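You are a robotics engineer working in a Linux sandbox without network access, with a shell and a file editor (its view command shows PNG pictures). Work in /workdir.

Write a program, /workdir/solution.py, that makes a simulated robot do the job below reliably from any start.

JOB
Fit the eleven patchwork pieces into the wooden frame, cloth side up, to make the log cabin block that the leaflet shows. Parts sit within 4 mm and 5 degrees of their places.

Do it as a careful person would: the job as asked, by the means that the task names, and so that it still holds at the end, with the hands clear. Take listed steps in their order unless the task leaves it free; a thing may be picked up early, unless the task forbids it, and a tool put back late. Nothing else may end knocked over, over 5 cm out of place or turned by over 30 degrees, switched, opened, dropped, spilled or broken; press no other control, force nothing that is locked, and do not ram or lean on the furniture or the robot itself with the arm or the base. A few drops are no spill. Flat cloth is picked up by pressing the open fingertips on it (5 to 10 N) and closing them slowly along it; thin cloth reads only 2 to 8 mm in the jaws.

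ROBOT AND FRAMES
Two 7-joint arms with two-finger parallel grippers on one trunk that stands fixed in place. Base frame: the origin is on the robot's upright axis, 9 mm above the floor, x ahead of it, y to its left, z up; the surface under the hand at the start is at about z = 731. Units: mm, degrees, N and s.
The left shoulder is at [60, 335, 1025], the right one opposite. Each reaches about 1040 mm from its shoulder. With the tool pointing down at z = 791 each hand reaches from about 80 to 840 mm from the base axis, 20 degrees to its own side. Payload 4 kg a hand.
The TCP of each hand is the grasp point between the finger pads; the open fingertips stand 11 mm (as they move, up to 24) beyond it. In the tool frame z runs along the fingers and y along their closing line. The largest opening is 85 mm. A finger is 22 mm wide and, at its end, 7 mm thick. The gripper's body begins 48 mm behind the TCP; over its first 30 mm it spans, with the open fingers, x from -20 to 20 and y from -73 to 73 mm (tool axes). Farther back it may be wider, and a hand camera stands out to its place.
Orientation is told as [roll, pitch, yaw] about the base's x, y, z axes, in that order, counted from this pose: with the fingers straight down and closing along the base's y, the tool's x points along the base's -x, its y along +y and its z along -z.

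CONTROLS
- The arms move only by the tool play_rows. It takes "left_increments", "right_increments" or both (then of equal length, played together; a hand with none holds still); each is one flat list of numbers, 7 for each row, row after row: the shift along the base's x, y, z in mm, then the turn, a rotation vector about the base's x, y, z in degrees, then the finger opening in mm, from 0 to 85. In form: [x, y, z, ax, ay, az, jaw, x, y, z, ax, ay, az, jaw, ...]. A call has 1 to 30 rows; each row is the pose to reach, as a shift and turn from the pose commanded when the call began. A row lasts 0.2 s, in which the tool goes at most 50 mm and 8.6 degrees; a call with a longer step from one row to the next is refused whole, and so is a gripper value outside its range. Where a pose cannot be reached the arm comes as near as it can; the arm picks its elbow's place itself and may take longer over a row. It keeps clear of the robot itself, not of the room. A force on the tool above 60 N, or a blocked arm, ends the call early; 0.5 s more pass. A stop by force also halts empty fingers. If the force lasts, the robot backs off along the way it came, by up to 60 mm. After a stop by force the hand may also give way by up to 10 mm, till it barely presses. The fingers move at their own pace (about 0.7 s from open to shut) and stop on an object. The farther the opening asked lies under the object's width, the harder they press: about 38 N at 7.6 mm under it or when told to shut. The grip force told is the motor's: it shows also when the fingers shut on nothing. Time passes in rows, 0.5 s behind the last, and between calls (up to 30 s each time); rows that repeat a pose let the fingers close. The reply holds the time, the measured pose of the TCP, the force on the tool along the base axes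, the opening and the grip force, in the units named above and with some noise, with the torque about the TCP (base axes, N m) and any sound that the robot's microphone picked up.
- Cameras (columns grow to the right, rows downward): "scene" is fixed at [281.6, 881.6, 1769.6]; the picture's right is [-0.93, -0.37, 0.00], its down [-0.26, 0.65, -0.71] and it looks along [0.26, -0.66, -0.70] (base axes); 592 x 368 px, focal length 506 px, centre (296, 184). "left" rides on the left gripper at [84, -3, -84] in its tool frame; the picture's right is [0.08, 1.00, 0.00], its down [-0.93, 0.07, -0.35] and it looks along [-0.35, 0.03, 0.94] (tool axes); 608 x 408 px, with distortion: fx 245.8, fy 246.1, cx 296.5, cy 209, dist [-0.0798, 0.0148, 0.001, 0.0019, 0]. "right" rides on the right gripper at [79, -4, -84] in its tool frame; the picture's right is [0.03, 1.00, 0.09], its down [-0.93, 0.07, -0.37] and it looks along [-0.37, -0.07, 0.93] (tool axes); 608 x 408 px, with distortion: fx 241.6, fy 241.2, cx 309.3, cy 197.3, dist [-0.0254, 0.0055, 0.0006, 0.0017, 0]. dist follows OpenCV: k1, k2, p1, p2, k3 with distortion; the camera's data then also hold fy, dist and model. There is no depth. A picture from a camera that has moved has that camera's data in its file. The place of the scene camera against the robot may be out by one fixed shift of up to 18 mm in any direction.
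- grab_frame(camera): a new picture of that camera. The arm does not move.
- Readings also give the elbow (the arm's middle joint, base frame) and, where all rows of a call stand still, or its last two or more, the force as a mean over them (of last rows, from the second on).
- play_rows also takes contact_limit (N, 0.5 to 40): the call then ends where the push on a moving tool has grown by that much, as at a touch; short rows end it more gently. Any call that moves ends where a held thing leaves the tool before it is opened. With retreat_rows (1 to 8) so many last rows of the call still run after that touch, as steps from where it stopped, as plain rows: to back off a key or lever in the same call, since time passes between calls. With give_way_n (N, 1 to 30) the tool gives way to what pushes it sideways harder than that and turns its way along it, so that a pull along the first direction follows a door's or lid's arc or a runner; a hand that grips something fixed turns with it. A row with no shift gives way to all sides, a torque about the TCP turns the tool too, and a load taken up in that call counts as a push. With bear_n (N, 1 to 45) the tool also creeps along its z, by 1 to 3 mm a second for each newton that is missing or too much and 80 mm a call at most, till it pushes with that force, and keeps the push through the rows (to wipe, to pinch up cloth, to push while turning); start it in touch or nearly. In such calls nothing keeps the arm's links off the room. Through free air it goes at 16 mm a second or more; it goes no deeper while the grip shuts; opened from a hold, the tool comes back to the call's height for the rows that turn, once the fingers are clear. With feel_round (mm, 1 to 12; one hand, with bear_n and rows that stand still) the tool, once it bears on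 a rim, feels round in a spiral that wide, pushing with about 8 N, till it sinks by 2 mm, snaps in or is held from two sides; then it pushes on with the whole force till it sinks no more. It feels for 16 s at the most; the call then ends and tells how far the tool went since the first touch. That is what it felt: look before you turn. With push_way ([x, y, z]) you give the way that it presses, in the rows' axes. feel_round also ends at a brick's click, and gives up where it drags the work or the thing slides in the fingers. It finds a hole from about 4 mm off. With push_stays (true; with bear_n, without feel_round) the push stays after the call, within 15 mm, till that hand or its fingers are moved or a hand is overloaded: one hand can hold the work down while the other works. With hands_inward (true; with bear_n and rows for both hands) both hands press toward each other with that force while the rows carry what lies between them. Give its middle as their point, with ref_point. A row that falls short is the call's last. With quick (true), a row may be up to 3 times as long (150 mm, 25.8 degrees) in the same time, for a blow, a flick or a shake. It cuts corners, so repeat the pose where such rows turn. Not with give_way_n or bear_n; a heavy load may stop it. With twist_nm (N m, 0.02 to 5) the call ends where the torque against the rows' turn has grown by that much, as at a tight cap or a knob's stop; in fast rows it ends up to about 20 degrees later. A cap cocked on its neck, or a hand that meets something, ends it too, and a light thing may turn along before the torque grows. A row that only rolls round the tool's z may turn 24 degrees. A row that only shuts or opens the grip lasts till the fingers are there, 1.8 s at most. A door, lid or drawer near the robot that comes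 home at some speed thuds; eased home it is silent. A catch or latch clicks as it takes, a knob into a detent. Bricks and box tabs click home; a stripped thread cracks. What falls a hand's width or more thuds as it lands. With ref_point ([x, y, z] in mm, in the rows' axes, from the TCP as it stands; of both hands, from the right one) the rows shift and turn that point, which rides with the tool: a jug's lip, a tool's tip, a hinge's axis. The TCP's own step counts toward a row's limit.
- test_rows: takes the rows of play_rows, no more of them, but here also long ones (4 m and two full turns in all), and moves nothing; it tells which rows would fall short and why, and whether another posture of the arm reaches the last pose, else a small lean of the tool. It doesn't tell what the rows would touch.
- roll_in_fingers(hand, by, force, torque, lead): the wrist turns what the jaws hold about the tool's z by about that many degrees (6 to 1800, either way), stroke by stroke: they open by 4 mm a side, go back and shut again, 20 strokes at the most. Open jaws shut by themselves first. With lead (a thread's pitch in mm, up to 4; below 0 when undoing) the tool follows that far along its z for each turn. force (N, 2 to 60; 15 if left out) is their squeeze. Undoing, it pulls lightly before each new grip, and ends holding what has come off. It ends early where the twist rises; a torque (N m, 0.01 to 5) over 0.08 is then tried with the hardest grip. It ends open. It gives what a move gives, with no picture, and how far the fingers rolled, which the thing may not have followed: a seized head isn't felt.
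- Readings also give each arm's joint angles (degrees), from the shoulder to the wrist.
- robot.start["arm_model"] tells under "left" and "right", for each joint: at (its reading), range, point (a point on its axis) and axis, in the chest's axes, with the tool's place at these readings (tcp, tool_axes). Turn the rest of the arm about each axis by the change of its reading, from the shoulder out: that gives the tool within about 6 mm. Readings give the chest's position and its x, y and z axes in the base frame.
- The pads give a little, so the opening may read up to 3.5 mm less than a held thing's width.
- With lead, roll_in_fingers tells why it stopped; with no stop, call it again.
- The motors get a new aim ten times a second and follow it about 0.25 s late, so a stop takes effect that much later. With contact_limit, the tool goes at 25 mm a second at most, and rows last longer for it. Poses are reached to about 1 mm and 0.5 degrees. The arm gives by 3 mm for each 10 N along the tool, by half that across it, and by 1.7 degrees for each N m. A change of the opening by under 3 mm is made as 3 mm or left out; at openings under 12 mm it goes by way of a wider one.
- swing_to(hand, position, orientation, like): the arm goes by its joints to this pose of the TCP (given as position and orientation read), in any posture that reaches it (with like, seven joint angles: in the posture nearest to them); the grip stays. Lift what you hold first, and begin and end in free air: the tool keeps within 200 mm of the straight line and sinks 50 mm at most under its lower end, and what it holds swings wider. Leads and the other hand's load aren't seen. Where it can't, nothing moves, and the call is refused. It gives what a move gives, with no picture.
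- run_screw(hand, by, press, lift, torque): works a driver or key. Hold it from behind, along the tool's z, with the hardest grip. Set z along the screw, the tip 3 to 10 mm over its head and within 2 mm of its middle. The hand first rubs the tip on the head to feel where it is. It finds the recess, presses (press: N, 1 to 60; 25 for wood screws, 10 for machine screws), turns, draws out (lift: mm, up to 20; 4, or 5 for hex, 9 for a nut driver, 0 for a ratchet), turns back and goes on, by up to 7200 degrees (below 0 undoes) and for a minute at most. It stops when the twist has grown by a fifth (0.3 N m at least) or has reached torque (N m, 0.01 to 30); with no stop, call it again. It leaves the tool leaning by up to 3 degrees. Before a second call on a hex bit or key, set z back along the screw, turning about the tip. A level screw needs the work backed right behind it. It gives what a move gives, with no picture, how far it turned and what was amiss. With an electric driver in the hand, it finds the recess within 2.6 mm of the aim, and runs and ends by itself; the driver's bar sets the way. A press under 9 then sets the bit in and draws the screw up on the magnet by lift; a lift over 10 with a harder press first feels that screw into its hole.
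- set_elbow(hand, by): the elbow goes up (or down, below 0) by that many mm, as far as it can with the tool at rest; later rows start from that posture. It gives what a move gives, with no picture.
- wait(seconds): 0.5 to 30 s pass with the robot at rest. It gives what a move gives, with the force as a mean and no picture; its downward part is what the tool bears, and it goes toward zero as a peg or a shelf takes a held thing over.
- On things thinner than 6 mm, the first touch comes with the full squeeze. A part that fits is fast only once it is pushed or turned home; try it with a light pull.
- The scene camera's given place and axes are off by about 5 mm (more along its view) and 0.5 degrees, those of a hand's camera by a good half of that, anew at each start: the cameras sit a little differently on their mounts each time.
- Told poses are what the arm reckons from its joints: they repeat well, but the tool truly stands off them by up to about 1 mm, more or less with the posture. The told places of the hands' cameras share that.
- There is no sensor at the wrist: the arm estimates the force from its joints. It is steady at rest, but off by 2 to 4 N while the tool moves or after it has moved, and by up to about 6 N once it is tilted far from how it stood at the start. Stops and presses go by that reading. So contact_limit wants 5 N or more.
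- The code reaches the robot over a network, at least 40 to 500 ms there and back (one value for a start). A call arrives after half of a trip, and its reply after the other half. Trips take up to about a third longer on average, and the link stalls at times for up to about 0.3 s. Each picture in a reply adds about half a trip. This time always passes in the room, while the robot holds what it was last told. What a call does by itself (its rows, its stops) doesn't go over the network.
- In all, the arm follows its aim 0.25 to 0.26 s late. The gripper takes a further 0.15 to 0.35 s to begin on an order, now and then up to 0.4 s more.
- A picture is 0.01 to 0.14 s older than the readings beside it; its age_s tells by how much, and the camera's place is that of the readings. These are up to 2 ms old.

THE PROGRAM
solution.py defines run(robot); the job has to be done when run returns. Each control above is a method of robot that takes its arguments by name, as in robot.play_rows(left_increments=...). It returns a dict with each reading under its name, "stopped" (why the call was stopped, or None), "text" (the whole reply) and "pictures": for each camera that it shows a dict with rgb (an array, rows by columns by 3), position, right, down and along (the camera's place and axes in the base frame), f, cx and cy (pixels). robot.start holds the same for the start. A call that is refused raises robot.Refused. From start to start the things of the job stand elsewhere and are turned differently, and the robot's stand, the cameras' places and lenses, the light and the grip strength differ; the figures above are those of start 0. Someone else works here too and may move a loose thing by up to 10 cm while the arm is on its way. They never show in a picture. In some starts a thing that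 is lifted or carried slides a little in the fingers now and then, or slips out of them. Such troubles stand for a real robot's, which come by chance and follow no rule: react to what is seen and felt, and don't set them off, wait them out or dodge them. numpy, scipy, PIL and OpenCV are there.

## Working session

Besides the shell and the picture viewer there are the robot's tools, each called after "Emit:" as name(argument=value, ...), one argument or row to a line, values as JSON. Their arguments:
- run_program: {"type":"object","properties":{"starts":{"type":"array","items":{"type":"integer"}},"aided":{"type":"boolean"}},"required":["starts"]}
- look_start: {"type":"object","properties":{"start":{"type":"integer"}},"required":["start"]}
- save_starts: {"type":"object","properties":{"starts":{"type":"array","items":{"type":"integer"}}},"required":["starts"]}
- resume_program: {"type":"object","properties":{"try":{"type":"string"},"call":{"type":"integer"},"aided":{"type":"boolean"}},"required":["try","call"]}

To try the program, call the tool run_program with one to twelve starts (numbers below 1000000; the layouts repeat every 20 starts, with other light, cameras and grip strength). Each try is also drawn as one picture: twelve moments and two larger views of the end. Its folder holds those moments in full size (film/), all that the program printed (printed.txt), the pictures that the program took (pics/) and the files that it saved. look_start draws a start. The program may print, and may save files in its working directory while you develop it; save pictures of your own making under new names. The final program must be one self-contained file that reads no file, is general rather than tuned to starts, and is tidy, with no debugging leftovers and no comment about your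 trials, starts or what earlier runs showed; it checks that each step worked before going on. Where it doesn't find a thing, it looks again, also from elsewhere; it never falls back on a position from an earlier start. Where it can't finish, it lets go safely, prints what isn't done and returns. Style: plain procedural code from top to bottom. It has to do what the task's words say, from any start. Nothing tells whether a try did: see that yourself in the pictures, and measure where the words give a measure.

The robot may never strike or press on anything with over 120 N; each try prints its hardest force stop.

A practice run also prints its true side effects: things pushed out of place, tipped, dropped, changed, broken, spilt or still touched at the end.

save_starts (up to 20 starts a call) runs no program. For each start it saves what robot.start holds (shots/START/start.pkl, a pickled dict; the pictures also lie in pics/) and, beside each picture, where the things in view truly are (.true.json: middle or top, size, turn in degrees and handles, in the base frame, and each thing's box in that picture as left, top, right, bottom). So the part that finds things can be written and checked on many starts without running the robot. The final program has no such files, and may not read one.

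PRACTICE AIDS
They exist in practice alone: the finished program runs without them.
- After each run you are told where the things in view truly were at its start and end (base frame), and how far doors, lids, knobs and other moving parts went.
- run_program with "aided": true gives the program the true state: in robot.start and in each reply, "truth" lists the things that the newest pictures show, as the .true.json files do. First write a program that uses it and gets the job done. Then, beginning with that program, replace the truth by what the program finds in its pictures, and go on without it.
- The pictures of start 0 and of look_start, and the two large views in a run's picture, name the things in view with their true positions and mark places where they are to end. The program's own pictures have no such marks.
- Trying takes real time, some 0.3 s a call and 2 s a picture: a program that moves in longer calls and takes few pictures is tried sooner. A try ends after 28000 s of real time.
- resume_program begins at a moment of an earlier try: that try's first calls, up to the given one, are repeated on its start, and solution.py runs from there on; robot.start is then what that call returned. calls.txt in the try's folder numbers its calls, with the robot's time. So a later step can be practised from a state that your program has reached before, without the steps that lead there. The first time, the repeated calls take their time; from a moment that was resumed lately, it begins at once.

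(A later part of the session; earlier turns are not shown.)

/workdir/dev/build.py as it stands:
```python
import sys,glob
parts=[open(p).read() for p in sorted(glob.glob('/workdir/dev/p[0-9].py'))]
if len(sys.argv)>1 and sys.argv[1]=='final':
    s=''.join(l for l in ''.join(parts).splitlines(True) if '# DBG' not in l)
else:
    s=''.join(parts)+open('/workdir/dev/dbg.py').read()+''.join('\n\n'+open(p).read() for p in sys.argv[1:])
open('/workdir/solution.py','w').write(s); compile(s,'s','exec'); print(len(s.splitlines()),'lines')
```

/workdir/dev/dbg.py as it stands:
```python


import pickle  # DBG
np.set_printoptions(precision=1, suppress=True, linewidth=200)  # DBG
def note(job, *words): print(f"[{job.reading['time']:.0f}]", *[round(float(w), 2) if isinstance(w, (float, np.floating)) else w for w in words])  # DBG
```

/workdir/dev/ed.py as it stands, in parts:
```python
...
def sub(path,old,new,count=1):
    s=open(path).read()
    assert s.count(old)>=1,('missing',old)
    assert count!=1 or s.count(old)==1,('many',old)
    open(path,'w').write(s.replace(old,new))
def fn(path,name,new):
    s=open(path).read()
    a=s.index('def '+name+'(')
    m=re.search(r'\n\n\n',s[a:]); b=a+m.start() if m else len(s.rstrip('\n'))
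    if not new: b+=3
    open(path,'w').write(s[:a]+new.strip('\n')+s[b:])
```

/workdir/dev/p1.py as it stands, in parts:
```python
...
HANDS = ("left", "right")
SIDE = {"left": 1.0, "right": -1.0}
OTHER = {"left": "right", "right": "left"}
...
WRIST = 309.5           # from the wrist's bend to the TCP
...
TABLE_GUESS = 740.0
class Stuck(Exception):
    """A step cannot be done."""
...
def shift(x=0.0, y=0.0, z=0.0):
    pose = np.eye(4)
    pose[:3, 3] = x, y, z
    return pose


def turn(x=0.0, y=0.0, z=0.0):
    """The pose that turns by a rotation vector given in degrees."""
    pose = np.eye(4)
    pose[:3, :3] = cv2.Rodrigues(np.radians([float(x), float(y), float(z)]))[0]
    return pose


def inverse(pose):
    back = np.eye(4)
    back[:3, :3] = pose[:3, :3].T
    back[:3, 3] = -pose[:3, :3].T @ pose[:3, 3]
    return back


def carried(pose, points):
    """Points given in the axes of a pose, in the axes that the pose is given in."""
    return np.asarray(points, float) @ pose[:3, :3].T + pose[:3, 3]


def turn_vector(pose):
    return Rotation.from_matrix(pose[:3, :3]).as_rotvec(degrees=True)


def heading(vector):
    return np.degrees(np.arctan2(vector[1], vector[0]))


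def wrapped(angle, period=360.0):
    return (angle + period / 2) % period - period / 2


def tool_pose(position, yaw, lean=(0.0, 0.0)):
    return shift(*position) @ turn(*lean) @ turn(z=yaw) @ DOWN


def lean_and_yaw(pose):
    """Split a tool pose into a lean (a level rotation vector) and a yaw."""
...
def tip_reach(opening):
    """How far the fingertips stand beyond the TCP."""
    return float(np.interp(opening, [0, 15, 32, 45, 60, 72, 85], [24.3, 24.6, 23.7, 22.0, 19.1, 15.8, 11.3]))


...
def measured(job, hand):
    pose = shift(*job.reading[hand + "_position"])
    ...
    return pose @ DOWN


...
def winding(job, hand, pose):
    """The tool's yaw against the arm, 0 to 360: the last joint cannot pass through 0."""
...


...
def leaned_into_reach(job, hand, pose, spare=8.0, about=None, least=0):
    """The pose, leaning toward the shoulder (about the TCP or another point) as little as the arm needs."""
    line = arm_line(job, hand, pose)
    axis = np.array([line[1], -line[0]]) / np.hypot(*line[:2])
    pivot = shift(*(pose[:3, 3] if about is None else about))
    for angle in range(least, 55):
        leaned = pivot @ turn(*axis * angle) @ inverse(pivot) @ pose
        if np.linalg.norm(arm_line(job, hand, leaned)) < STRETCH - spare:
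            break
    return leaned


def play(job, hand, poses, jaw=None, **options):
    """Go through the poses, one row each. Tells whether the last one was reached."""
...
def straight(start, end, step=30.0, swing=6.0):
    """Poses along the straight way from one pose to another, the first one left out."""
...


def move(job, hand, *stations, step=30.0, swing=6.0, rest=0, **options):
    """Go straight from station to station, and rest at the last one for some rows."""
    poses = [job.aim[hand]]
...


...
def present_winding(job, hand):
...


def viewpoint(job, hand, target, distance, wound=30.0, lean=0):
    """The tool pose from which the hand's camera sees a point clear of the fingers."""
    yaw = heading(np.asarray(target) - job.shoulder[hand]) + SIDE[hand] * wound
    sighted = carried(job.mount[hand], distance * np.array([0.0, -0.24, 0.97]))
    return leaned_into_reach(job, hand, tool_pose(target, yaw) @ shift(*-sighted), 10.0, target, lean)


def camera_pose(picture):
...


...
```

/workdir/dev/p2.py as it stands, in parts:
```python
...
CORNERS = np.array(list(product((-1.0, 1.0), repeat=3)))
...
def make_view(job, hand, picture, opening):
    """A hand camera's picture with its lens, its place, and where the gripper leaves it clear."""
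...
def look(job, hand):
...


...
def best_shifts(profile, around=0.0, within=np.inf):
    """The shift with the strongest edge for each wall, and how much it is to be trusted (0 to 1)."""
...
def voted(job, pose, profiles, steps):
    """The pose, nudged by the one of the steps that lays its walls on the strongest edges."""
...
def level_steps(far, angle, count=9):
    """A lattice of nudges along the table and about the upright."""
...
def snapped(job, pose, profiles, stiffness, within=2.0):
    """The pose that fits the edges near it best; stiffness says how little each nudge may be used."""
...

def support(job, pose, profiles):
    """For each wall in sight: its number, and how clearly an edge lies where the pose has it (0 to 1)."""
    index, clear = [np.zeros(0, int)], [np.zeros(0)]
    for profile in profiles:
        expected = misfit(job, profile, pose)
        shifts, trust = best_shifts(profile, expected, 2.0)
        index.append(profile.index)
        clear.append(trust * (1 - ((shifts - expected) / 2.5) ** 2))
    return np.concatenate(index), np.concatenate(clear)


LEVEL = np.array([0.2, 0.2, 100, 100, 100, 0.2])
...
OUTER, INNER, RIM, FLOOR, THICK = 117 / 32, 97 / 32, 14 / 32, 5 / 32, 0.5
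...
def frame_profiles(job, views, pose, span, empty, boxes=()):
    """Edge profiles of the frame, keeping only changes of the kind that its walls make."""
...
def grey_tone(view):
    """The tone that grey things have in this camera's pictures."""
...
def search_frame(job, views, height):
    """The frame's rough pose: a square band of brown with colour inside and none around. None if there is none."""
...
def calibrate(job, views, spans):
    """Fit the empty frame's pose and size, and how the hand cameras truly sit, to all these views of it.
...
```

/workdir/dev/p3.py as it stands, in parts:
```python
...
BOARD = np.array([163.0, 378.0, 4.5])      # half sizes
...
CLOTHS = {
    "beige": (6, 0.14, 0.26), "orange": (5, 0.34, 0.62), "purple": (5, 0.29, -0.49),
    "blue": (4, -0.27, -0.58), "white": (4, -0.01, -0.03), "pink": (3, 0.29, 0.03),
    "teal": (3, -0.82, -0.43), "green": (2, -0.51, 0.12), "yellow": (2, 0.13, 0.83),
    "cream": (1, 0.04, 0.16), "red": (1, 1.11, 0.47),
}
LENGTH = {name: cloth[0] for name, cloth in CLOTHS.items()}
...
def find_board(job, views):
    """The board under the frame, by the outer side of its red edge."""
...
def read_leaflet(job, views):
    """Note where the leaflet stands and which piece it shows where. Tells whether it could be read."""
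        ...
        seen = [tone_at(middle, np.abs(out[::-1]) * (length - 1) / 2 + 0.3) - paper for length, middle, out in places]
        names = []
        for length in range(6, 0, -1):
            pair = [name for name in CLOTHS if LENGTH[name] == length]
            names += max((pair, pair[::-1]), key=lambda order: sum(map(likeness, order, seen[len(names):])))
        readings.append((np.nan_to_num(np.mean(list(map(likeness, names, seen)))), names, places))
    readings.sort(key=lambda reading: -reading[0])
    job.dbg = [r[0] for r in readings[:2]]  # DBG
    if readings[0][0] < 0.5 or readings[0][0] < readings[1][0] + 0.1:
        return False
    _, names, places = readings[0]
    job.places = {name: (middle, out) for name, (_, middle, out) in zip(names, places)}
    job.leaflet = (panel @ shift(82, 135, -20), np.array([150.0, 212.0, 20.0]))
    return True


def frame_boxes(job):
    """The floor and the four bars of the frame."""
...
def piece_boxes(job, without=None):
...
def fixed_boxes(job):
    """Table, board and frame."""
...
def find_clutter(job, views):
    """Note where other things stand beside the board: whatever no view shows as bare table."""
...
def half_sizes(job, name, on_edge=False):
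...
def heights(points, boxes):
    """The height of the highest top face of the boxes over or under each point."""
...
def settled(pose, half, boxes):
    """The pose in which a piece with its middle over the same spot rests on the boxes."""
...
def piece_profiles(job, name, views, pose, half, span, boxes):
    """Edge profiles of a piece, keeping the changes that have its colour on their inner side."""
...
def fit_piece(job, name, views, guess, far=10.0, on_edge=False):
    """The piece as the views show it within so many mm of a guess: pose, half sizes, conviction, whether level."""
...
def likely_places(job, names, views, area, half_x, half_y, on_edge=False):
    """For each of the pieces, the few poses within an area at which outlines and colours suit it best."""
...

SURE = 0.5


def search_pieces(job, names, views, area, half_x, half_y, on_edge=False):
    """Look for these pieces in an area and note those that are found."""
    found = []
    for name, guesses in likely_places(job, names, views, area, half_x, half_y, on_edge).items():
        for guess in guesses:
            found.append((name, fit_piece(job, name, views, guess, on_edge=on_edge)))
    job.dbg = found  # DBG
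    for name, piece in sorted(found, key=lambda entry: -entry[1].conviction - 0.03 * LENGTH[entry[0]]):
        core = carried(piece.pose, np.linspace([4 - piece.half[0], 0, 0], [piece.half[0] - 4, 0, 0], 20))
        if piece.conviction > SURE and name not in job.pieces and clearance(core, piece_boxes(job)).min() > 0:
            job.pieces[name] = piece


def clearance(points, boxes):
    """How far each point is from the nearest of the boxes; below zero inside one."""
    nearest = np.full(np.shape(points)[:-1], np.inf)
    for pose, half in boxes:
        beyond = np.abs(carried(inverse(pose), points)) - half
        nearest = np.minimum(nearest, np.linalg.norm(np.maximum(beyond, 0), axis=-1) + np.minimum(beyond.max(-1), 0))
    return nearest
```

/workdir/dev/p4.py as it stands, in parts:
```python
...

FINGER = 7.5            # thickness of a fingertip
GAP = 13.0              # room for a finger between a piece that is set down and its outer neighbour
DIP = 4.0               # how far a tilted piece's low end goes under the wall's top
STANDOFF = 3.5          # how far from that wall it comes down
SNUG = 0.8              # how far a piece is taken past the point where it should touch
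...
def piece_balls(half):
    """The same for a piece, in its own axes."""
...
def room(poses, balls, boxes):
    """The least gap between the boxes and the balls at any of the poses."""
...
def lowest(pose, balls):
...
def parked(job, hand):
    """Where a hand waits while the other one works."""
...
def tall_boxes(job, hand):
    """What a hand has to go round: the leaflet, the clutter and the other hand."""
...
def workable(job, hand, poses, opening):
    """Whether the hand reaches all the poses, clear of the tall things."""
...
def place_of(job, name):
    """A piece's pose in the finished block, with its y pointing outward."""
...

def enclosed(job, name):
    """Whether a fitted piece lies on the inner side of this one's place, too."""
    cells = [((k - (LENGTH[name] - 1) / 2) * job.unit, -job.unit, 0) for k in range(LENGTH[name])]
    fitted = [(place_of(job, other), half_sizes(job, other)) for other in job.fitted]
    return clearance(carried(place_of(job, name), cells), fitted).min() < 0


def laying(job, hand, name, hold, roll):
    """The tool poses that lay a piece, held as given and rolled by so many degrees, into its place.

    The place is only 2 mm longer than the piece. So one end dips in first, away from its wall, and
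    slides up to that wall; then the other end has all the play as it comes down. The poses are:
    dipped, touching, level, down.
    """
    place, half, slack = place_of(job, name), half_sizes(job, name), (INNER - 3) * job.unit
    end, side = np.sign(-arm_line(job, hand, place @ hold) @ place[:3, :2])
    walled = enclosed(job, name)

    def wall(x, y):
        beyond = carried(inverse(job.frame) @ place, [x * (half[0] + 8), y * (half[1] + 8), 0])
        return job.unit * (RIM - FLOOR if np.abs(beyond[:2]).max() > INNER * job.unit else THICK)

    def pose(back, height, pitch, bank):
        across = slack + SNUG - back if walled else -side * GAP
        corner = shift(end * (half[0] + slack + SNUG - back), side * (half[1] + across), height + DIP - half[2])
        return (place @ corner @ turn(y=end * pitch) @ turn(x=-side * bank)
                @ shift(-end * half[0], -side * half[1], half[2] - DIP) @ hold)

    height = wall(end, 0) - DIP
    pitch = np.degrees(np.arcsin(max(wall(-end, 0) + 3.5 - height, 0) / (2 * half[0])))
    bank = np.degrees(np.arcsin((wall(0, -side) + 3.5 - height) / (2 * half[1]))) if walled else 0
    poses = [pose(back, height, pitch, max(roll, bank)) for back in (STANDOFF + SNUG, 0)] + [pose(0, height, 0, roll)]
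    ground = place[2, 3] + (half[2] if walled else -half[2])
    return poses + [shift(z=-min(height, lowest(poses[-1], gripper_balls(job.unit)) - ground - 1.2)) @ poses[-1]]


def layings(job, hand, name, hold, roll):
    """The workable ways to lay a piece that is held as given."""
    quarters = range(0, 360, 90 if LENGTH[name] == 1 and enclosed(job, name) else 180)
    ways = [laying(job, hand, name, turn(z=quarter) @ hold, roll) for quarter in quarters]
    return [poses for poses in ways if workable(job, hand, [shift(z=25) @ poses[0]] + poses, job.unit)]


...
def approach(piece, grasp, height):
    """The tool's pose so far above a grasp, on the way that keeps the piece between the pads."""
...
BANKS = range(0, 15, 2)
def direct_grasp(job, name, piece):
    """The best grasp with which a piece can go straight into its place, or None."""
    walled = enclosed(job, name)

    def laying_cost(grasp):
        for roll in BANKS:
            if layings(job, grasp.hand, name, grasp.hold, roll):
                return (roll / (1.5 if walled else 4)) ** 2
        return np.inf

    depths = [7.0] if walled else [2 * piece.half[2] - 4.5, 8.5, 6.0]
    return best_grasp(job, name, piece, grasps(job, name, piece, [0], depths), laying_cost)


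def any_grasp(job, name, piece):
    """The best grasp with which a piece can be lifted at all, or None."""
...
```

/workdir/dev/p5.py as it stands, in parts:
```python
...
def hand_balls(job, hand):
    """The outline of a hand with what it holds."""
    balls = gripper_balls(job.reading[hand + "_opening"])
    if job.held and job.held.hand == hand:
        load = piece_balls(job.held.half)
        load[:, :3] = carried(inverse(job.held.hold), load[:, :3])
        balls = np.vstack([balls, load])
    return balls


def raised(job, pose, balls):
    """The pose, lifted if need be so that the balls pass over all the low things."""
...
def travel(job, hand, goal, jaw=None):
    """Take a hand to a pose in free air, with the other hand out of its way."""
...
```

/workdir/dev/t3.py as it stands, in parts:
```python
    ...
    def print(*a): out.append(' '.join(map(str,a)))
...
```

```bash
cd /workdir && cat > /tmp/e.py <<'E'
import sys; sys.path.insert(0,'dev')
from ed import *
P='dev/p4.py'
sub(P,'''FINGER = 7.5            # thickness of a fingertip
GAP = 13.0              # room for a finger between a piece that is set down and its outer neighbour
''','')
fn(P,'gripper_balls','''
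def finger_thickness(height):
    """How thick a finger is so far above its tip."""
    return float(np.interp(height, [6, 10, 26], [7, 12, 14]))


def gripper_balls(opening):
    """Rows of x, y, z and radius, in the tool's axes, that outline the fingers, the camera and the wrist."""
    tip, half = tip_reach(opening), opening / 2
    balls = [(0, 0, -90, 42), (85, 0, -97, 33), (0, 0, -150, 50), (0, 0, -230, 50), (0, 0, -WRIST, 60)]
    for side in (1, -1):
        balls += [(0, side * (half + 12), tip - 50, 18), (0, side * (half / 2 + 32), -64, 22), (55, side * 25, -180, 35)]
        for height in (0, 6, 10, 17, 26):
            across = side * (half + finger_thickness(height) * np.array([0, 0.5, 1]))
            balls += [(x, y, tip - height, 0) for x, y in product((-11, -5.5, 0, 5.5, 11), across)]
    return np.array(balls)
''')
fn(P,'enclosed','''
def free_rows(job, name):
    """How many rows, up to two, are still empty on the inner side of a piece's place."""
    fitted = [(place_of(job, other), half_sizes(job, other)) for other in job.fitted]
    for rows in (0, 1):
        cells = job.unit * np.array([(k - (LENGTH[name] - 1) / 2, -1 - rows, 0) for k in range(LENGTH[name])])
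        if clearance(carried(place_of(job, name), cells), fitted).min() < 0:
            return rows
    return 2
''')
sub(P,'''    walled = enclosed(job, name)

    def wall''','''    walled, fingers = free_rows(job, name) == 0, gripper_balls(job.unit)
    gap = 13.0 if free_rows(job, name) == 1 else 18.0

    def wall''')
sub(P,'-side * GAP','-side * gap')
sub(P,'lowest(poses[-1], gripper_balls(job.unit))','lowest(poses[-1], fingers)')
sub(P,'''    dipped, touching, level, down.
''','''    dipped, touching, level, down. It is set down a finger's width inward of its place; where there
    is no room for that, a corner dips in first, and the fingers stay above the other pieces.
''')
sub(P,'LENGTH[name] == 1 and enclosed(job, name)','LENGTH[name] == 1 and free_rows(job, name) == 0')
sub(P,'''    walled = enclosed(job, name)

    def laying_cost''','''    rows = free_rows(job, name)

    def laying_cost''')
sub(P,'(1.5 if walled else 4)','(4 if rows == 2 else 1.5)')
sub(P,'[7.0] if walled else [2 * piece.half[2] - 4.5, 8.5, 6.0]','[2 * piece.half[2] - 4.5, 8.5, 6.5] if rows == 2 else [6.5]')
open(P,'a').write('''

def poking(job, hand, point, yaw, spare=8.0):
    """The pose of the shut fingers, as upright as may be, with their tips' lowest corner at a point's height."""
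    pose = leaned_into_reach(job, hand, tool_pose(point + [0, 0, tip_reach(0)], yaw), spare, point)
    return shift(z=point[2] - lowest(pose, gripper_balls(0))) @ pose


def by_least_spin(job, hand, poses):
    return sorted(poses, key=lambda pose: abs(winding(job, hand, pose) - present_winding(job, hand)))


def pushing(job, hand, name, piece, face, distance):
    """Where the shut fingers begin and end to push a piece, by one of its sides, so far; or None."""
    way = turn(z=heading(piece.pose[:3, 0]) + face)[:3, 0]
    edge = carried(piece.pose, piece.half * (np.array([0, 0, 1]) - turn(z=face)[:3, 0]))
    balls, boxes = gripper_balls(0), fixed_boxes(job) + piece_boxes(job, name)
    for depth in (9.0, 5.5):
        point = edge - 10 * way - [0, 0, depth]
        outward = max(0.0, distance * np.cos(np.radians(heading(way) - heading(point - job.shoulder[hand]))))
        poses = [poking(job, hand, point, heading(way) + quarter, 8 + outward) for quarter in (90, -90)]
        for pose in by_least_spin(job, hand, poses):
            tips = carried(pose, balls[:, :3])
            front = tips[tips[:, 2] < edge[2] + 0.1] @ way
            touch = edge @ way - front.max() - (finger_thickness(depth) - finger_thickness(0))
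            start, end = shift(*way * (touch - 3.5)) @ pose, shift(*way * (touch + distance)) @ pose
            if (room([start] + straight(start, end, 10), balls, boxes) > 1
                    and workable(job, hand, [shift(z=30) @ start, start, end], 0)):
                return start, end
    return None


def best_slide(job, name, piece):
    """The best push that brings a piece, which is hard to grasp where it lies, toward a better spot; or None."""
    others, best = frame_boxes(job)[1:] + piece_boxes(job, name) + [job.leaflet] + job.clutter, None
    balls, ground = piece_balls(piece.half), fixed_boxes(job)
    squeeze = min(4.0, room([piece.pose], balls, others) - 1.5)
    hands = sorted(HANDS, key=lambda hand: np.linalg.norm(piece.pose[:3, 3] - job.shoulder[hand]))
    for face in range(0, 360, 90):
        way, pose = turn(z=heading(piece.pose[:3, 0]) + face)[:3, 0], piece.pose
        for distance in range(15, 181, 15):
            ahead = shift(*way * 15) @ pose
            blocked = room([ahead], balls, others) < squeeze or (piece.level and room([ahead], balls, ground) < -3)
            pose = settled(ahead, piece.half, ground)
            if blocked or (np.abs(carried(inverse(job.board), pose[:3, 3])) - BOARD)[:2].max() > 70:
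                break
            pushes = [(hand, pushing(job, hand, name, piece, face, min(distance + 3, 50))) for hand in hands]
            pushes = [push for push in pushes if push[1]]
            if not pushes:
                break
            grasp = any_grasp(job, name, SimpleNamespace(pose=pose, half=piece.half))
            cost = distance / 30 + 3 * (pose[2, 2] < 0.999) + (grasp.cost if grasp else 60 + pose[0, 3] / 10)
            if not best or cost < best.cost:
                best = SimpleNamespace(hand=pushes[0][0], poses=pushes[0][1], cost=cost)
            if distance / 30 > best.cost:
                break
    return best


def free_spot(job, name):
    """The tool pose that sets the held piece down where it lies level and free and is easy to take again."""
    hand, half, hold = job.held.hand, job.held.half, job.held.hold
    others = frame_boxes(job)[1:] + piece_boxes(job, name) + [job.leaflet] + job.clutter
    balls, spots = piece_balls(half), []
    for x, y, yaw in product(range(-200, 101, 25), range(-350, 351, 25), range(0, 180, 30)):
        pose = job.board @ shift(x, y) @ turn(z=yaw)
        ground = heights(carried(pose, CORNERS * (half + 8)), fixed_boxes(job))
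        in_frame = ground[0] > job.board[2, 3] + 2
        if np.ptp(ground) > 0.1 or (in_frame and name != next_piece(job)):
            continue
        pose[2, 3] = ground[0] + half[2]
        free = room([pose], balls, others)
        if free > 8:
            cost = 150 / min(free, 40) + max(0, pose[0, 3] - 640) / 50 + abs(pose[1, 3]) / 150 + 3 * in_frame
            spots.append((cost + np.linalg.norm((pose - job.aim[hand])[:2, 3]) / 200 + 2 * (x < -BOARD[0]), pose))
    fallback = None
    for _, pose in sorted(spots, key=lambda spot: spot[0])[:80]:
        for tool in by_least_spin(job, hand, [pose @ hold, pose @ turn(z=180) @ hold]):
            if workable(job, hand, [tool, shift(z=50) @ tool], 85) and room([tool], gripper_balls(50), others) > 4:
                if name != next_piece(job) or direct_grasp(job, name, SimpleNamespace(pose=pose, half=half)):
                    return tool
                fallback = tool if fallback is None else fallback
    if fallback is None:
        raise Stuck(f"there is no free spot for the {name} piece")
    return fallback


def next_piece(job):
    return next((name for name in job.places if name not in job.fitted), None)
''')
P='dev/p1.py'
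fn(P,'viewpoint','''
def viewpoint(job, hand, target, distance, yaw, lean=0):
    """The tool pose from which the hand's camera sees a point clear of the fingers."""
    sighted = carried(job.mount[hand], distance * np.array([0.0, -0.22, 0.975]))
    return leaned_into_reach(job, hand, tool_pose(target, yaw) @ shift(*-sighted), 10.0, target, lean)
''')
fn(P,'begin','')
s=open(P).read().rstrip('\n')+'\n'; open(P,'w').write(s)
sub('dev/p3.py','SURE = 0.5','SURE = 0.72')
sub('dev/p3.py','readings[0][0] < 0.5 or readings[0][0] < readings[1][0] + 0.1','readings[0][0] < max(0.3, 1.3 * readings[1][0])')
fn('dev/p3.py','search_pieces','''
def search_pieces(job, names, views, area, half_x, half_y, on_edge=False):
    """Look for these pieces in an area and note those that are found. Gives the doubtful finds, the best first."""
    found = []
    for name, guesses in likely_places(job, names, views, area, half_x, half_y, on_edge).items():
        for guess in guesses:
            found.append((name, fit_piece(job, name, views, guess, on_edge=on_edge)))
            if found[-1][1].conviction > 0.88:
                break
    job.dbg = found  # DBG
    found.sort(key=lambda entry: -entry[1].conviction - 0.03 * LENGTH[entry[0]])
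    for name, piece in found:
        if piece.conviction > SURE and unclaimed(job, name, piece):
            job.pieces[name] = piece
    return [(name, piece) for name, piece in found if piece.conviction > 0.25 and unclaimed(job, name, piece)]


def unclaimed(job, name, piece):
    """Whether a piece is still missing, and no other one is known to lie where it seems to."""
    core = carried(piece.pose, np.linspace([4 - piece.half[0], 0, 0], [piece.half[0] - 4, 0, 0], 20))
    return name not in job.pieces and clearance(core, piece_boxes(job)).min() > 0
''')
E
python3 /tmp/e.py
cat >> dev/p5.py <<'E'


def rise(job, hand, height):
    """Go straight up, out of touch with anything."""
    move(job, hand, shift(z=8) @ job.aim[hand], shift(z=height) @ job.aim[hand], step=16)


def look_at(job, hand, target, distance, yaws, lean=0):
    """Take a picture of a point, with the tool at whichever of the yaws is the handiest."""
    options = []
    for yaw, more, farther in product(yaws, (0, 12, 24), (0, 60)):
        pose = viewpoint(job, hand, np.asarray(target, float), distance + farther, yaw, lean + more)
        if workable(job, hand, [pose], 85) and room([pose], hand_balls(job, hand), tall_boxes(job, hand)) > 15:
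            spin = abs(winding(job, hand, pose) - present_winding(job, hand))
            options.append((spin / 8 + np.linalg.norm(lean_and_yaw(pose)[0]) + farther / 3, pose))
    if not options:
        return []
    travel(job, hand, min(options, key=lambda option: option[0])[1], None if job.held else 85)
    return [look(job, hand)]


def look_aslant(job, hand, target, distance, wound, lean=0):
    """The same with the tool turned about so far outward from the arm's direction."""
    yaw = heading(np.asarray(target) - job.shoulder[hand]) + SIDE[hand] * wound
    return look_at(job, hand, target, distance, [yaw], lean) or look_at(
        job, hand, target, distance, yaw + np.array([-40, -20, 20, 40]), lean)


def nearer_hand(job, point):
    return min(HANDS, key=lambda hand: np.linalg.norm(point - job.shoulder[hand]))


def feel(job, hand, point, above=9.0):
    """Lower the shut fingers gently on a point. Gives the height of what they meet, or None."""
    yaws = lean_and_yaw(job.aim[hand])[1] + np.arange(0, 360, 30)
    for pose in by_least_spin(job, hand, [poking(job, hand, point, yaw) for yaw in yaws]):
        if workable(job, hand, [pose, shift(z=30) @ pose], 0):
            travel(job, hand, shift(z=above) @ pose, 0)
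            height = None
            for _ in range(3):
                before = job.reading[hand + "_wrist_force"][2]
                if move(job, hand, shift(z=-above) @ pose, step=2, contact_limit=6):
                    height = None
                    break
                height, last = lowest(measured(job, hand), gripper_balls(0)), height
                if height < point[2] + 2 or (last and last - height < 1):
                    break
            rise(job, hand, 30)
            return height
    return None
E
sed -i '/before = job.reading\[hand + "_wrist_force"\]/d' dev/p5.py
cat > dev/p6.py <<'E'


# ---------------------------------------------------------- finding things

def begin(robot):
    """All that is known of the job. Until the board is found, it is taken to lie straight ahead."""
    job = SimpleNamespace(
        robot=robot, reading=robot.start, aim={}, jaw={}, shoulder={}, mount={}, fix={}, grey={}, felt={},
        unit=32.0, pieces={}, places={}, fitted=[], clutter=[], held=None, views=[])
    for hand in HANDS:
        job.aim[hand] = measured(job, hand)
        job.jaw[hand] = min(85.0, robot.start[hand + "_opening"])
        job.shoulder[hand] = np.array([60.0, 335.0 * SIDE[hand], robot.start["chest position"][2]])
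        picture = robot.start["pictures"].get(hand) or robot.grab_frame(camera=hand)["pictures"][hand]
        job.mount[hand] = inverse(job.aim[hand]) @ camera_pose(picture)
        job.fix[hand] = np.eye(4)
        job.views.append(make_view(job, hand, picture, job.jaw[hand]))
        job.grey[hand] = grey_tone(job.views[-1])
    assume_board(job, shift(660, 0, TABLE_GUESS + 2 * BOARD[2]))
    return job


def assume_board(job, pose):
    """Take the board to lie here, and keep out of all the room behind it where the leaflet may stand."""
    job.board = pose
    job.leaflet = (pose @ shift(BOARD[0] + 10) @ turn(y=-62) @ shift(150, 0, -20), np.array([160.0, 290.0, 20.0]))


def first_sight(job, hands):
    """Find the empty frame and the board roughly, from high up."""
    for (x, y), hand in product(((650, 30), (600, 180), (740, 0), (520, 0)), hands):
        job.views += look_aslant(job, hand, [x, y * SIDE[hand], job.board[2, 3]], 390, 25)
        job.frame, job.unit, job.fix = search_frame(job, job.views, job.board[2, 3]), 32.0, dict.fromkeys(HANDS, np.eye(4))
        if job.frame is not None and calibrate(job, job.views, (14, 8, 4, 3)) > 0.45:
            assume_board(job, job.frame)
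            return
    raise Stuck("the frame was not found")


def survey(job, hand):
    """Pictures of the hand's side of the board."""
    spots = ((0, 200, 100), (80, 290, 25), (-50, 290, 25))
    return [view for x, y, wound in spots
            for view in look_aslant(job, hand, carried(job.board, [x, y * SIDE[hand], 0]), 310, wound)]


def get_bearings(job):
    """Find the frame, learn from it how the cameras truly sit, read the leaflet and find the pieces."""
    hands = sorted(HANDS, key=lambda hand: abs(job.aim[hand][1, 3]))
    first_sight(job, hands)
    views, of_leaflet = job.views[2:], []
    for hand in hands:
        for wound, distance, lean in ((25, 200, 20), (25, 250, 0), (110, 240, 0), (195, 250, 0)):
            views += look_aslant(job, hand, job.frame[:3, 3], distance, wound, lean)
        views += survey(job, hand)
        of_leaflet += look_aslant(job, hand, carried(job.board, [220, -110, 50]), 260, 25, 40)
    quality = calibrate(job, job.views[:2] + views, (10, 6, 3, 2))
    note(job, 'calibrated', quality, job.unit, job.frame[:3, 3])  # DBG
    if quality < 0.55:
        raise Stuck("the pictures of the frame do not agree")
    floor = feel(job, hands[1], carried(job.frame, [-40, 40 * SIDE[hands[1]], FLOOR * job.unit]), 14)
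    if floor is None or abs(floor - job.frame[2, 3] - FLOOR * job.unit) > 4:
        raise Stuck("the frame's floor is not where it was seen")
    job.felt = {hands[1]: floor}
    calibrate(job, views, (3, 2))
    find_board(job, views)
    for y, hand in product((-60, 80, -180, 0), hands[::-1]):
        if read_leaflet(job, of_leaflet):
            break
        of_leaflet += look_aslant(job, hand, carried(job.board, [230, y, 70]), 240, 25, 45)
    else:
        raise Stuck("the leaflet could not be read")
    search_pieces(job, list(CLOTHS), views, job.board, 300, 540)
    find_clutter(job, views)
    note(job, 'bearings', job.unit, job.frame[:3, 3], 'missing', missing(job))  # DBG


def fit_frame(job, views, guess, far=6.0):
    """The frame's pose near a guess, by its outer walls; None if the views do not show it there."""
    pose, boxes = guess, [(pose, half + 1) for pose, half in piece_boxes(job)]
    if job.held:
        boxes.append((views[-1].tool @ inverse(job.held.hold), job.held.half + 2))
    for reach in (far, 2.5):
        span = np.ceil(reach * views[-1].focal[0] / (views[-1].told[2, 3] - guess[2, 3])) + 2
        profiles = frame_profiles(job, views, pose, span, False, boxes)
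        pose = snapped(job, voted(job, pose, profiles, level_steps(reach, 0.4 * reach)), profiles, LEVEL)
    clear = support(job, pose, profiles)[1]
    job.why = (len(clear), clear.mean() if len(clear) else 0)  # DBG
    return pose if len(clear) > 12 and clear.mean() > 0.6 else None


def move_frame(job, pose):
    """Note the frame's new pose; what is fitted has gone with it."""
    for name in job.fitted:
        job.pieces[name].pose = pose @ inverse(job.frame) @ job.pieces[name].pose
    job.frame = pose


def find_frame(job, hand):
    """Look at the frame, which is loose, and note where it is now. Gives the picture."""
    guess = job.frame
    for attempt in range(4):
        views = look_at(job, hand, guess[:3, 3], 280, heading(guess[:3, 0]) + np.arange(0, 360, 30) + 15 * attempt)
        pose = fit_frame(job, views, guess, 6.0 if guess is job.frame else 14.0) if views else None
        if pose is not None:
            move_frame(job, pose)
            return views
        note(job, 'frame lost', job.why)  # DBG
        views += look_aslant(job, hand, job.frame[:3, 3], 400, 25 + 60 * attempt)
        found = search_frame(job, views, job.frame[2, 3])
        guess = job.frame if found is None else found
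    raise Stuck("the frame is no longer to be seen")


def missing(job):
    return [name for name in CLOTHS if name not in job.pieces]


def examine(job, hand, name, piece, looks=1):
    """Look closely at where a piece should be, from more sides if one leaves doubt. Gives what is found there."""
    views, found = [], piece
    for count, angle in enumerate((90, 35, 145)):
        yaws = heading(piece.pose[:3, 0]) + angle + np.add.outer([0, 180], [0, -20, 20]).ravel()
        views += look_at(job, hand, piece.pose[:3, 3], 200, yaws, 12 * count)
        found = fit_piece(job, name, views, piece.pose, 14.0)
        if len(views) >= (looks if found.level else 2) and not 0.3 < found.conviction < 0.8:
            break
    return found, views


def look_for(job, names, views, area, half_x, half_y):
    """Search an area for pieces in these views, and go to look at what is doubtful."""
    for name, piece in search_pieces(job, names, views, area, half_x, half_y)[:2 + len(names)]:
        if unclaimed(job, name, piece):
            piece = examine(job, nearer_hand(job, piece.pose[:3, 3]), name, piece, 2)[0]
            note(job, 'doubtful', name, piece.pose[:3, 3], piece.conviction)  # DBG
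            if piece.conviction > SURE - 0.05 and unclaimed(job, name, piece):
                job.pieces[name] = piece


def find_missing(job):
    """Go over the board and the table round it until the next piece has been found."""
    spots = [(0, 270, 330, 25), (0, 0, 330, 25), (-150, 120, 260, 60), (130, 130, 260, 100),
             (120, 380, 260, 100), (-130, 380, 260, 60), (-220, 250, 380, 25), (0, 480, 380, 60)]
    for (x, y, distance, wound), hand in product(spots, HANDS):
        if next_piece(job) in job.pieces:
            return
        area = job.board @ shift(x, y * SIDE[hand])
        views = look_aslant(job, hand, area[:3, 3], distance, wound)
        if views:
            look_for(job, missing(job), views, area, 0.7 * distance, 0.8 * distance)
    if next_piece(job) not in job.pieces:
        raise Stuck(f"the {next_piece(job)} piece was not found")


def sight(job, hand, name):
    """Make sure of where a piece lies just now. If it is gone, look round about. Tells whether it was there."""
    last = job.pieces.pop(name)
    piece, views = examine(job, hand, name, last)
    note(job, 'sight', name, hand, piece.conviction, (piece.pose - last.pose)[:3, 3], piece.level) if piece.conviction < .8 else None  # DBG
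    if piece.conviction > SURE - 0.1:
        job.pieces[name] = piece
        return True
    dump(job, 'sight', name=name, views=views, last=last)  # DBG
    area = shift(*last.pose[:2, 3], job.board[2, 3])
    views += look_at(job, hand, area[:3, 3], 330, range(0, 360, 30))
    if views:
        look_for(job, [name], views, area, 200, 200)
    return False
E
cat > dev/p7.py <<'E'


# --------------------------------------------------------- handling pieces

def fit_held(job, view, hold, far):
    """The held piece's pose in the tool's axes as the hand's camera shows it, and how clearly (0 to 1)."""
    view = SimpleNamespace(**{**vars(view), "told": hold @ job.mount[view.hand]})
    name, half, pose = job.held.name, job.held.half, np.eye(4)
    for reach in (far, far / 2, 2.0):
        profiles = piece_profiles(job, name, [view], pose, half, np.ceil(3.5 * reach) + 4, ())
        spread = np.linspace(-reach, reach, 15)
        steps = [(x, y, z / 2, 0, tip * min(2, 60 / half[0]), 0)
                 for x, y, z, tip in product(spread, (-1, -0.5, 0, 0.5, 1), spread[1::2], spread)]
        pose = snapped(job, voted(job, pose, profiles, np.array(steps)), profiles, np.array([0.3, 0.3, 0.6, 4, 0.6, 1]), 3.0)
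    clear = support(job, pose, profiles)[1]
    return inverse(hold) @ pose, clear.mean() if len(clear) > 3 else 0.0


def pick(job, name, grasp):
    """Take a piece up. Tells whether the hand has it."""
    hand, piece = grasp.hand, job.pieces[name]
    travel(job, hand, approach(piece, grasp, 40), grasp.opening)
    view, boxes = look(job, hand), piece_boxes(job, name) + frame_boxes(job)[1:]
    clear = support(job, piece.pose, piece_profiles(job, name, [view], piece.pose, piece.half, 7, boxes), 6.0)[1]
    if len(clear) > 3 and clear.mean() < 0.5:
        note(job, 'not there any more', name, clear.mean())  # DBG
        dump(job, 'hover', name=name, views=[view])  # DBG
        return False
    move(job, hand, approach(piece, grasp, 17), step=12)
    if not move(job, hand, grasp.tool, step=3.5, contact_limit=7):
        note(job, 'stopped going down', name, (measured(job, hand) - grasp.tool)[:3, 3])  # DBG
        rise(job, hand, 40)
        return False
    width = 2 * piece.half[1]
    play(job, hand, [job.aim[hand]] * 2, width - 12)
    if abs(job.reading[hand + "_opening"] - width) > 4.5:
        note(job, 'bad opening', name, job.reading[hand + "_opening"])  # DBG
        play(job, hand, [job.aim[hand]], grasp.opening)
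        rise(job, hand, 40)
        return False
    # The jaws centre the piece between them, so only what the hand is off along it and upward remains.
    off = (inverse(piece.pose @ turn(z=grasp.quarter)) @ measured(job, hand) - grasp.hold)[:3, 3]
    job.held = SimpleNamespace(hand=hand, name=name, half=piece.half, hold=shift(off[0], 0, off[2]) @ grasp.hold)
    del job.pieces[name]
    job.held.seen, sure = fit_held(job, look(job, hand), job.held.hold, 4.0)
    dbg_held(job, 'picked', job.held.seen, sure)  # DBG
    rise(job, hand, 38)
    return True


def check_hold(job):
    """See how the piece has slid in the fingers since it was last seen. Gives the picture, and how far it slid."""
    held = job.held
    if job.reading[held.hand + "_opening"] < 2 * held.half[1] - 5:
        raise Stuck(f"the {held.name} piece slipped out of the fingers")
    view = look(job, held.hand)
    seen, sure = fit_held(job, view, inverse(held.seen), 3.0)
    if sure < 0.7:
        seen, sure = max((seen, sure), fit_held(job, view, inverse(held.seen), 12.0), key=lambda fit: fit[1])
    slid = np.abs(carried(seen, CORNERS * held.half) - carried(held.seen, CORNERS * held.half)).max()
    dbg_held(job, f'slid {slid:.1f}', seen, sure) if slid > 1.5 or sure < .7 else None  # DBG
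    dump(job, 'slid', views=[view]) if slid > 1.5 or sure < .7 else None  # DBG
    if sure < 0.4:
        return view, np.inf
    if slid > 1.5:
        held.hold, held.seen = held.hold @ held.seen @ inverse(seen), seen
    return view, slid


def release(job, wider):
    """Open the fingers by so much and draw them up. The piece is noted where it should then lie."""
    held, job.held = job.held, None
    pose = measured(job, held.hand) @ inverse(held.hold)
    pose = settled(pose, held.half, fixed_boxes(job) + piece_boxes(job))
    job.pieces[held.name] = SimpleNamespace(pose=pose, half=held.half, conviction=0.0, level=pose[2, 2] > 0.9999)
    play(job, held.hand, [job.aim[held.hand]] * 2, 2 * held.half[1] + wider)
    rise(job, held.hand, 30)


def set_aside(job):
    """Set the held piece down on a free spot."""
    hand, tool = job.held.hand, free_spot(job, job.held.name)
    note(job, 'set aside', job.held.name, (inverse(job.board) @ tool)[:3, 3])  # DBG
    travel(job, hand, shift(z=14) @ tool)
    move(job, hand, tool, step=3, contact_limit=6)
    release(job, 14)


def push(job, hand, start, end):
    """Lower the shut fingers at the start and take them to the end."""
    travel(job, hand, shift(z=15) @ start, 0)
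    down = move(job, hand, start, step=3, contact_limit=6)
    done = down and move(job, hand, end, step=4, contact_limit=12)
    note(job, 'push stopped', down, (measured(job, hand) - (end if down else start))[:3, 3]) if not done else None  # DBG
    back = (start - end)[:3, 3] * 2.5 / np.linalg.norm((start - end)[:3, 3]) * down
    away = shift(*back) @ job.aim[hand]
    move(job, hand, away, shift(z=8) @ away, shift(z=25) @ away, step=17)


def frame_in_place(job, view):
    """Whether a picture taken low over the frame, with a piece in hand, has the frame where it was noted."""
    boxes = [(pose, half + 2) for pose, half in piece_boxes(job) + [(view.tool @ inverse(job.held.hold), job.held.half)]]
    clear = support(job, job.frame, frame_profiles(job, [view], job.frame, 5, False, boxes), 4.0)[1]
    note(job, 'frame at hover', len(clear), clear.mean()) if len(clear) < 6 or clear.mean() < .75 else None  # DBG
    return len(clear) >= 4 and clear.mean() > 0.7


def best_laying(job):
    held = job.held
    for roll in BANKS:
        ways = layings(job, held.hand, held.name, held.hold, roll)
        if ways:
            handiest = by_least_spin(job, held.hand, [poses[0] for poses in ways])[0]
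            return next(poses for poses in ways if poses[0] is handiest)
    return None


def lay(job):
    """Carry the held piece over the frame and lay it in. Tells whether it went in; if not, it is still held."""
    hand, poses = job.held.hand, best_laying(job)
    for _ in range(3):
        if poses is None:
            return False
        travel(job, hand, raised(job, poses[0], hand_balls(job, hand)))
        view, slid = check_hold(job)
        if slid > 10:
            return False
        if not frame_in_place(job, view):
            before = job.frame
            find_frame(job, hand)
            slid = np.inf if np.abs(job.frame - before).max() > 2 else slid
        poses = best_laying(job)
        if slid < 3 and poses is not None:
            break
    else:
        return False
    dipped, touching, level, down = poses
    travel(job, hand, shift(z=10) @ dipped)
    if not move(job, hand, dipped, dipped, touching, touching, level, down, step=2.5, swing=2.0, contact_limit=7):
        note(job, 'laying stopped', job.reading['stopped'], (measured(job, hand) - down)[:3, 3])  # DBG
        if measured(job, hand)[2, 3] > down[2, 3] + 3:
            rise(job, hand, 30)
            return False
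    release(job, 7)
    return True


def seat(job, hand, name):
    """Push a piece that lies on the frame's floor out against its neighbour."""
    piece, place = job.pieces[name], place_of(job, name)
    short = (INNER - 3) * job.unit + SNUG - carried(inverse(place), piece.pose[:3, 3])[1]
    face = 90 * round(wrapped(heading(place[:3, 1]) - heading(piece.pose[:3, 0])) / 90)
    for hand in (hand, OTHER[hand]) if free_rows(job, name) else ():
        poses = pushing(job, hand, name, piece, face, short)
        if poses:
            push(job, hand, *poses)
            piece.pose = place
            return
    note(job, 'no push for', name) if free_rows(job, name) else None  # DBG


def offset_from_place(job, name, piece):
    """How far a piece is off its place: along it, outward, upward (mm) and turned (degrees)."""
    off = inverse(place_of(job, name)) @ piece.pose
    return np.append(off[:3, 3], wrapped(heading(off[:3, 0]), 90 if LENGTH[name] == 1 else 180))


def confirm(job, hand, name):
    """Feel whether a piece is down in the frame, and see whether it is in its place. If so it counts as fitted."""
    top = carried(place_of(job, name), [0, 0, THICK * job.unit / 2])
    height = feel(job, hand, top, 14)
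    views = find_frame(job, hand)
    piece = fit_piece(job, name, views, place_of(job, name), 6.0)
    off = offset_from_place(job, name, piece)
    note(job, 'confirm', name, None if height is None else height - top[2], piece.conviction, off, 'frame', job.frame[:2, 3], job.why[1] if False else '', dbg_truth(job, name))  # DBG
    if height and abs(height - top[2]) < 2.5 and piece.conviction > 0.5 and (np.abs(off) < [3, 3, 99, 4]).all():
        piece.pose, piece.level = place_of(job, name) @ shift(*off[:2]), True
        job.pieces[name] = piece
        job.fitted.append(name)
    else:  # DBG
        dump(job, 'confirm', name=name, views=views)  # DBG


def advance(job, name):
    """Take the next step with a piece: into its place if that can be done, or else to where it can."""
    piece = job.pieces[name]
    grasp = direct_grasp(job, name, piece) if piece.level and name == next_piece(job) else None
    if not sight(job, grasp.hand if grasp else nearer_hand(job, piece.pose[:3, 3]), name):
        return
    piece = job.pieces[name]
    grasp = direct_grasp(job, name, piece) if piece.level and name == next_piece(job) else None
    if grasp:
        note(job, 'direct', name, grasp.hand, grasp.cost, grasp.hold[:3, 3], grasp.opening) if grasp.cost > 3 else None  # DBG
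        if pick(job, name, grasp):
            if lay(job):
                seat(job, grasp.hand, name)
                confirm(job, grasp.hand, name)
            else:
                set_aside(job)
        return
    grasp = any_grasp(job, name, piece)
    slide = best_slide(job, name, piece) if not grasp or grasp.cost > 3 else None
    note(job, 'indirect', name, 'grasp', grasp and (grasp.hand, grasp.roll, round(grasp.cost)), 'slide', slide and (slide.hand, round(slide.cost), (slide.poses[1] - slide.poses[0])[:2, 3]))  # DBG
    if slide and (not grasp or slide.cost < grasp.cost):
        push(job, slide.hand, *slide.poses)
        ahead = (slide.poses[1] - slide.poses[0])[:3, 3]
        piece.pose = settled(shift(*0.9 * ahead) @ piece.pose, piece.half, fixed_boxes(job))
    elif not grasp:
        raise Stuck(f"the {name} piece cannot be reached")
    elif pick(job, name, grasp):
        set_aside(job)
E
cat > dev/p8.py <<'E'


# ---------------------------------------------------------------- the job

def run(robot):
    robot = Spy(robot)  # DBG
    job = begin(robot)
    get_bearings(job)
    steps = dict.fromkeys(CLOTHS, 0)
    while next_piece(job):
        name = next_piece(job)
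        steps[name] += 1
        if steps[name] > 5:
            break
        if name not in job.pieces:
            find_missing(job)
        advance(job, name)
    for hand in HANDS:
        travel(job, hand, parked(job, hand))
    print("not fitted:", [name for name in CLOTHS if name not in job.fitted])
E
cat >> dev/dbg.py <<'E'
class Spy:
    def __init__(s, r): s.r = r; s.start = r.start; s.Refused = r.Refused; s.T = {}; s.n = 0
    def __getattr__(s, k):
        def f(**a):
            r = getattr(s.r, k)(**a); s.n += 1
            for t in r.get('truth') or []: s.T[t['name'].split()[0]] = t
            return r
        return f
def dump(job, tag, **more):
    state = {k: v for k, v in vars(job).items() if k not in ('robot', 'views', 'dbg')}
    pickle.dump(dict(job=SimpleNamespace(**state), T=job.robot.T, call=job.robot.n, **more), open(f"d{job.reading['time']:04.0f}_{tag}.pkl", 'wb'))
def dbg_held(job, tag, seen, sure):
    e = job.held.hold @ seen; t = job.robot.T.get(job.held.name)
    true = carried(job.held.hold @ inverse(measured(job, job.held.hand)), t['centre']) if t else ''
    if t or tag != 'picked' or sure < .7 or np.abs(e[:3, 3]).max() > 3: note(job, '  ', tag, job.held.name, sure, e[:3, 3], turn_vector(e), 'true', true)
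def dbg_truth(job, name):
    T = job.robot.T
    if name not in T or 'wooden' not in T: return ''
    return np.r_[carried(inverse(place_of(job, name)), T[name]['centre']), T[name]['tilt'], np.array(T['wooden']['centre'][:2]) - job.frame[:2, 3]]
E
python3 - <<'E'
import sys; sys.path.insert(0,'dev')
from ed import *
sub('dev/p2.py','def support(job, pose, profiles):','def support(job, pose, profiles, within=2.0):')
sub('dev/p2.py','best_shifts(profile, expected, 2.0)','best_shifts(profile, expected, within)')
sub('dev/p2.py','((shifts - expected) / 2.5)','(0.8 * (shifts - expected) / within)')
E
python3 dev/build.py; python3 -m pyflakes solution.py 2>&1 | head
```

```text
1684 lines
python3.13: No module named pyflakes
```

Emit:
run_program(
  starts=[12],
  aided=true,
)

```text
start 12: the program crashed; ended at 28 s after 17 calls; force stops 0; side effects: none; picture: runs/010_start12/film.png
truly, at the start (base frame, mm): red patchwork square middle [571.0, 332.0, 751.0], turned 179.0 degrees; cream patchwork square middle [494.0, -96.0, 751.0], turned -33.0 degrees; yellow patchwork strip middle [775.0, 300.0, 751.0], turned 90.0 degrees; green patchwork strip middle [627.0, -194.0, 751.0], turned -143.0 degrees; teal patchwork strip middle [786.0, 182.0, 751.0], turned 35.0 degrees; pink patchwork strip middle [733.0, -251.0, 751.0], turned 171.0 degrees; white patchwork strip middle [657.0, 194.0, 751.0], turned -167.0 degrees; blue patchwork strip middle [522.0, -245.0, 751.0], turned 72.0 degrees; purple patchwork strip middle [596.0, 273.0, 751.0], turned 27.0 degrees; orange patchwork strip middle [674.0, -324.0, 751.0], turned 16.0 degrees; beige patchwork strip middle [752.0, -378.0, 751.0], turned -2.0 degrees; wooden block frame middle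 [650.0, -19.0, 750.0], turned -90.0 degrees; red-edged project board middle [650.0, -19.0, 739.0], turned -90.0 degrees
truly, at the end (base frame, mm): red patchwork square middle [571.0, 332.0, 751.0], turned 179.0 degrees; cream patchwork square middle [494.0, -96.0, 751.0], turned -33.0 degrees; yellow patchwork strip middle [775.0, 300.0, 751.0], turned 90.0 degrees; green patchwork strip middle [627.0, -194.0, 751.0], turned -143.0 degrees; teal patchwork strip middle [786.0, 182.0, 751.0], turned 35.0 degrees; pink patchwork strip middle [733.0, -251.0, 751.0], turned 171.0 degrees; white patchwork strip middle [657.0, 194.0, 751.0], turned -167.0 degrees; blue patchwork strip middle [522.0, -245.0, 751.0], turned 72.0 degrees; purple patchwork strip middle [596.0, 273.0, 751.0], turned 27.0 degrees; orange patchwork strip middle [674.0, -324.0, 751.0], turned 16.0 degrees; beige patchwork strip middle [752.0, -378.0, 751.0], turned -2.0 degrees; orange thread reel middle [435.0, 706.0, 753.0], turned -90.0 degrees; pattern binder middle [864.0, -528.0, 895.0], turned -110.0 degrees; case middle [643.0, 731.0, 761.0], turned -90.0 degrees; wooden block frame middle [650.0, -19.0, 750.0], turned -90.0 degrees; red-edged project board middle [650.0, -19.0, 739.0], turned -90.0 degrees
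Traceback (most recent call last):
  File "solution.py", line 1648, in run
    get_bearings(job)
    ~~~~~~~~~~~~^^^^^
  File "solution.py", line 1316, in get_bearings
    of_leaflet += look_aslant(job, hand, carried(job.board, [220, -110, 50]), 260, 25, 40)
                  ~~~~~~~~~~~^^^^^^^^^^^^^^^^^^^^^^^^^^^^^^^^^^^^^^^^^^^^^^^^^^^^^^^^^^^^^
  File "solution.py", line 1236, in look_aslant
    return look_at(job, hand, target, distance, [yaw], lean) or look_at(
           ~~~~~~~^^^^^^^^^^^^^^^^^^^^^^^^^^^^^^^^^^^^^^^^^^
  File "solution.py", line 1223, in look_at
    pose = viewpoint(job, hand, np.asarray(target, float), distance + farther, yaw, lean + more)
  File "solution.py", line 181, in viewpoint
    return leaned_into_reach(job, hand, tool_pose(target, yaw) @ shift(*-sighted), 10.0, target, lean)
  File "solution.py", line 118, in leaned_into_reach
    return leaned
           ^^^^^^
UnboundLocalError: cannot access local variable 'leaned' where it is not associated with a value
```

```bash
cd /workdir && sed -i 's/for angle in range(least, 55):/for angle in range(min(least, 54), 55):/' dev/p1.py && python3 dev/build.py; wc -l dev/p?.py | tr '\n' ' '
```

```text
1684 lines
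  188 dev/p1.py   344 dev/p2.py   348 dev/p3.py   280 dev/p4.py   100 dev/p5.py   169 dev/p6.py   211 dev/p7.py    20 dev/p8.py  1660 total 
```

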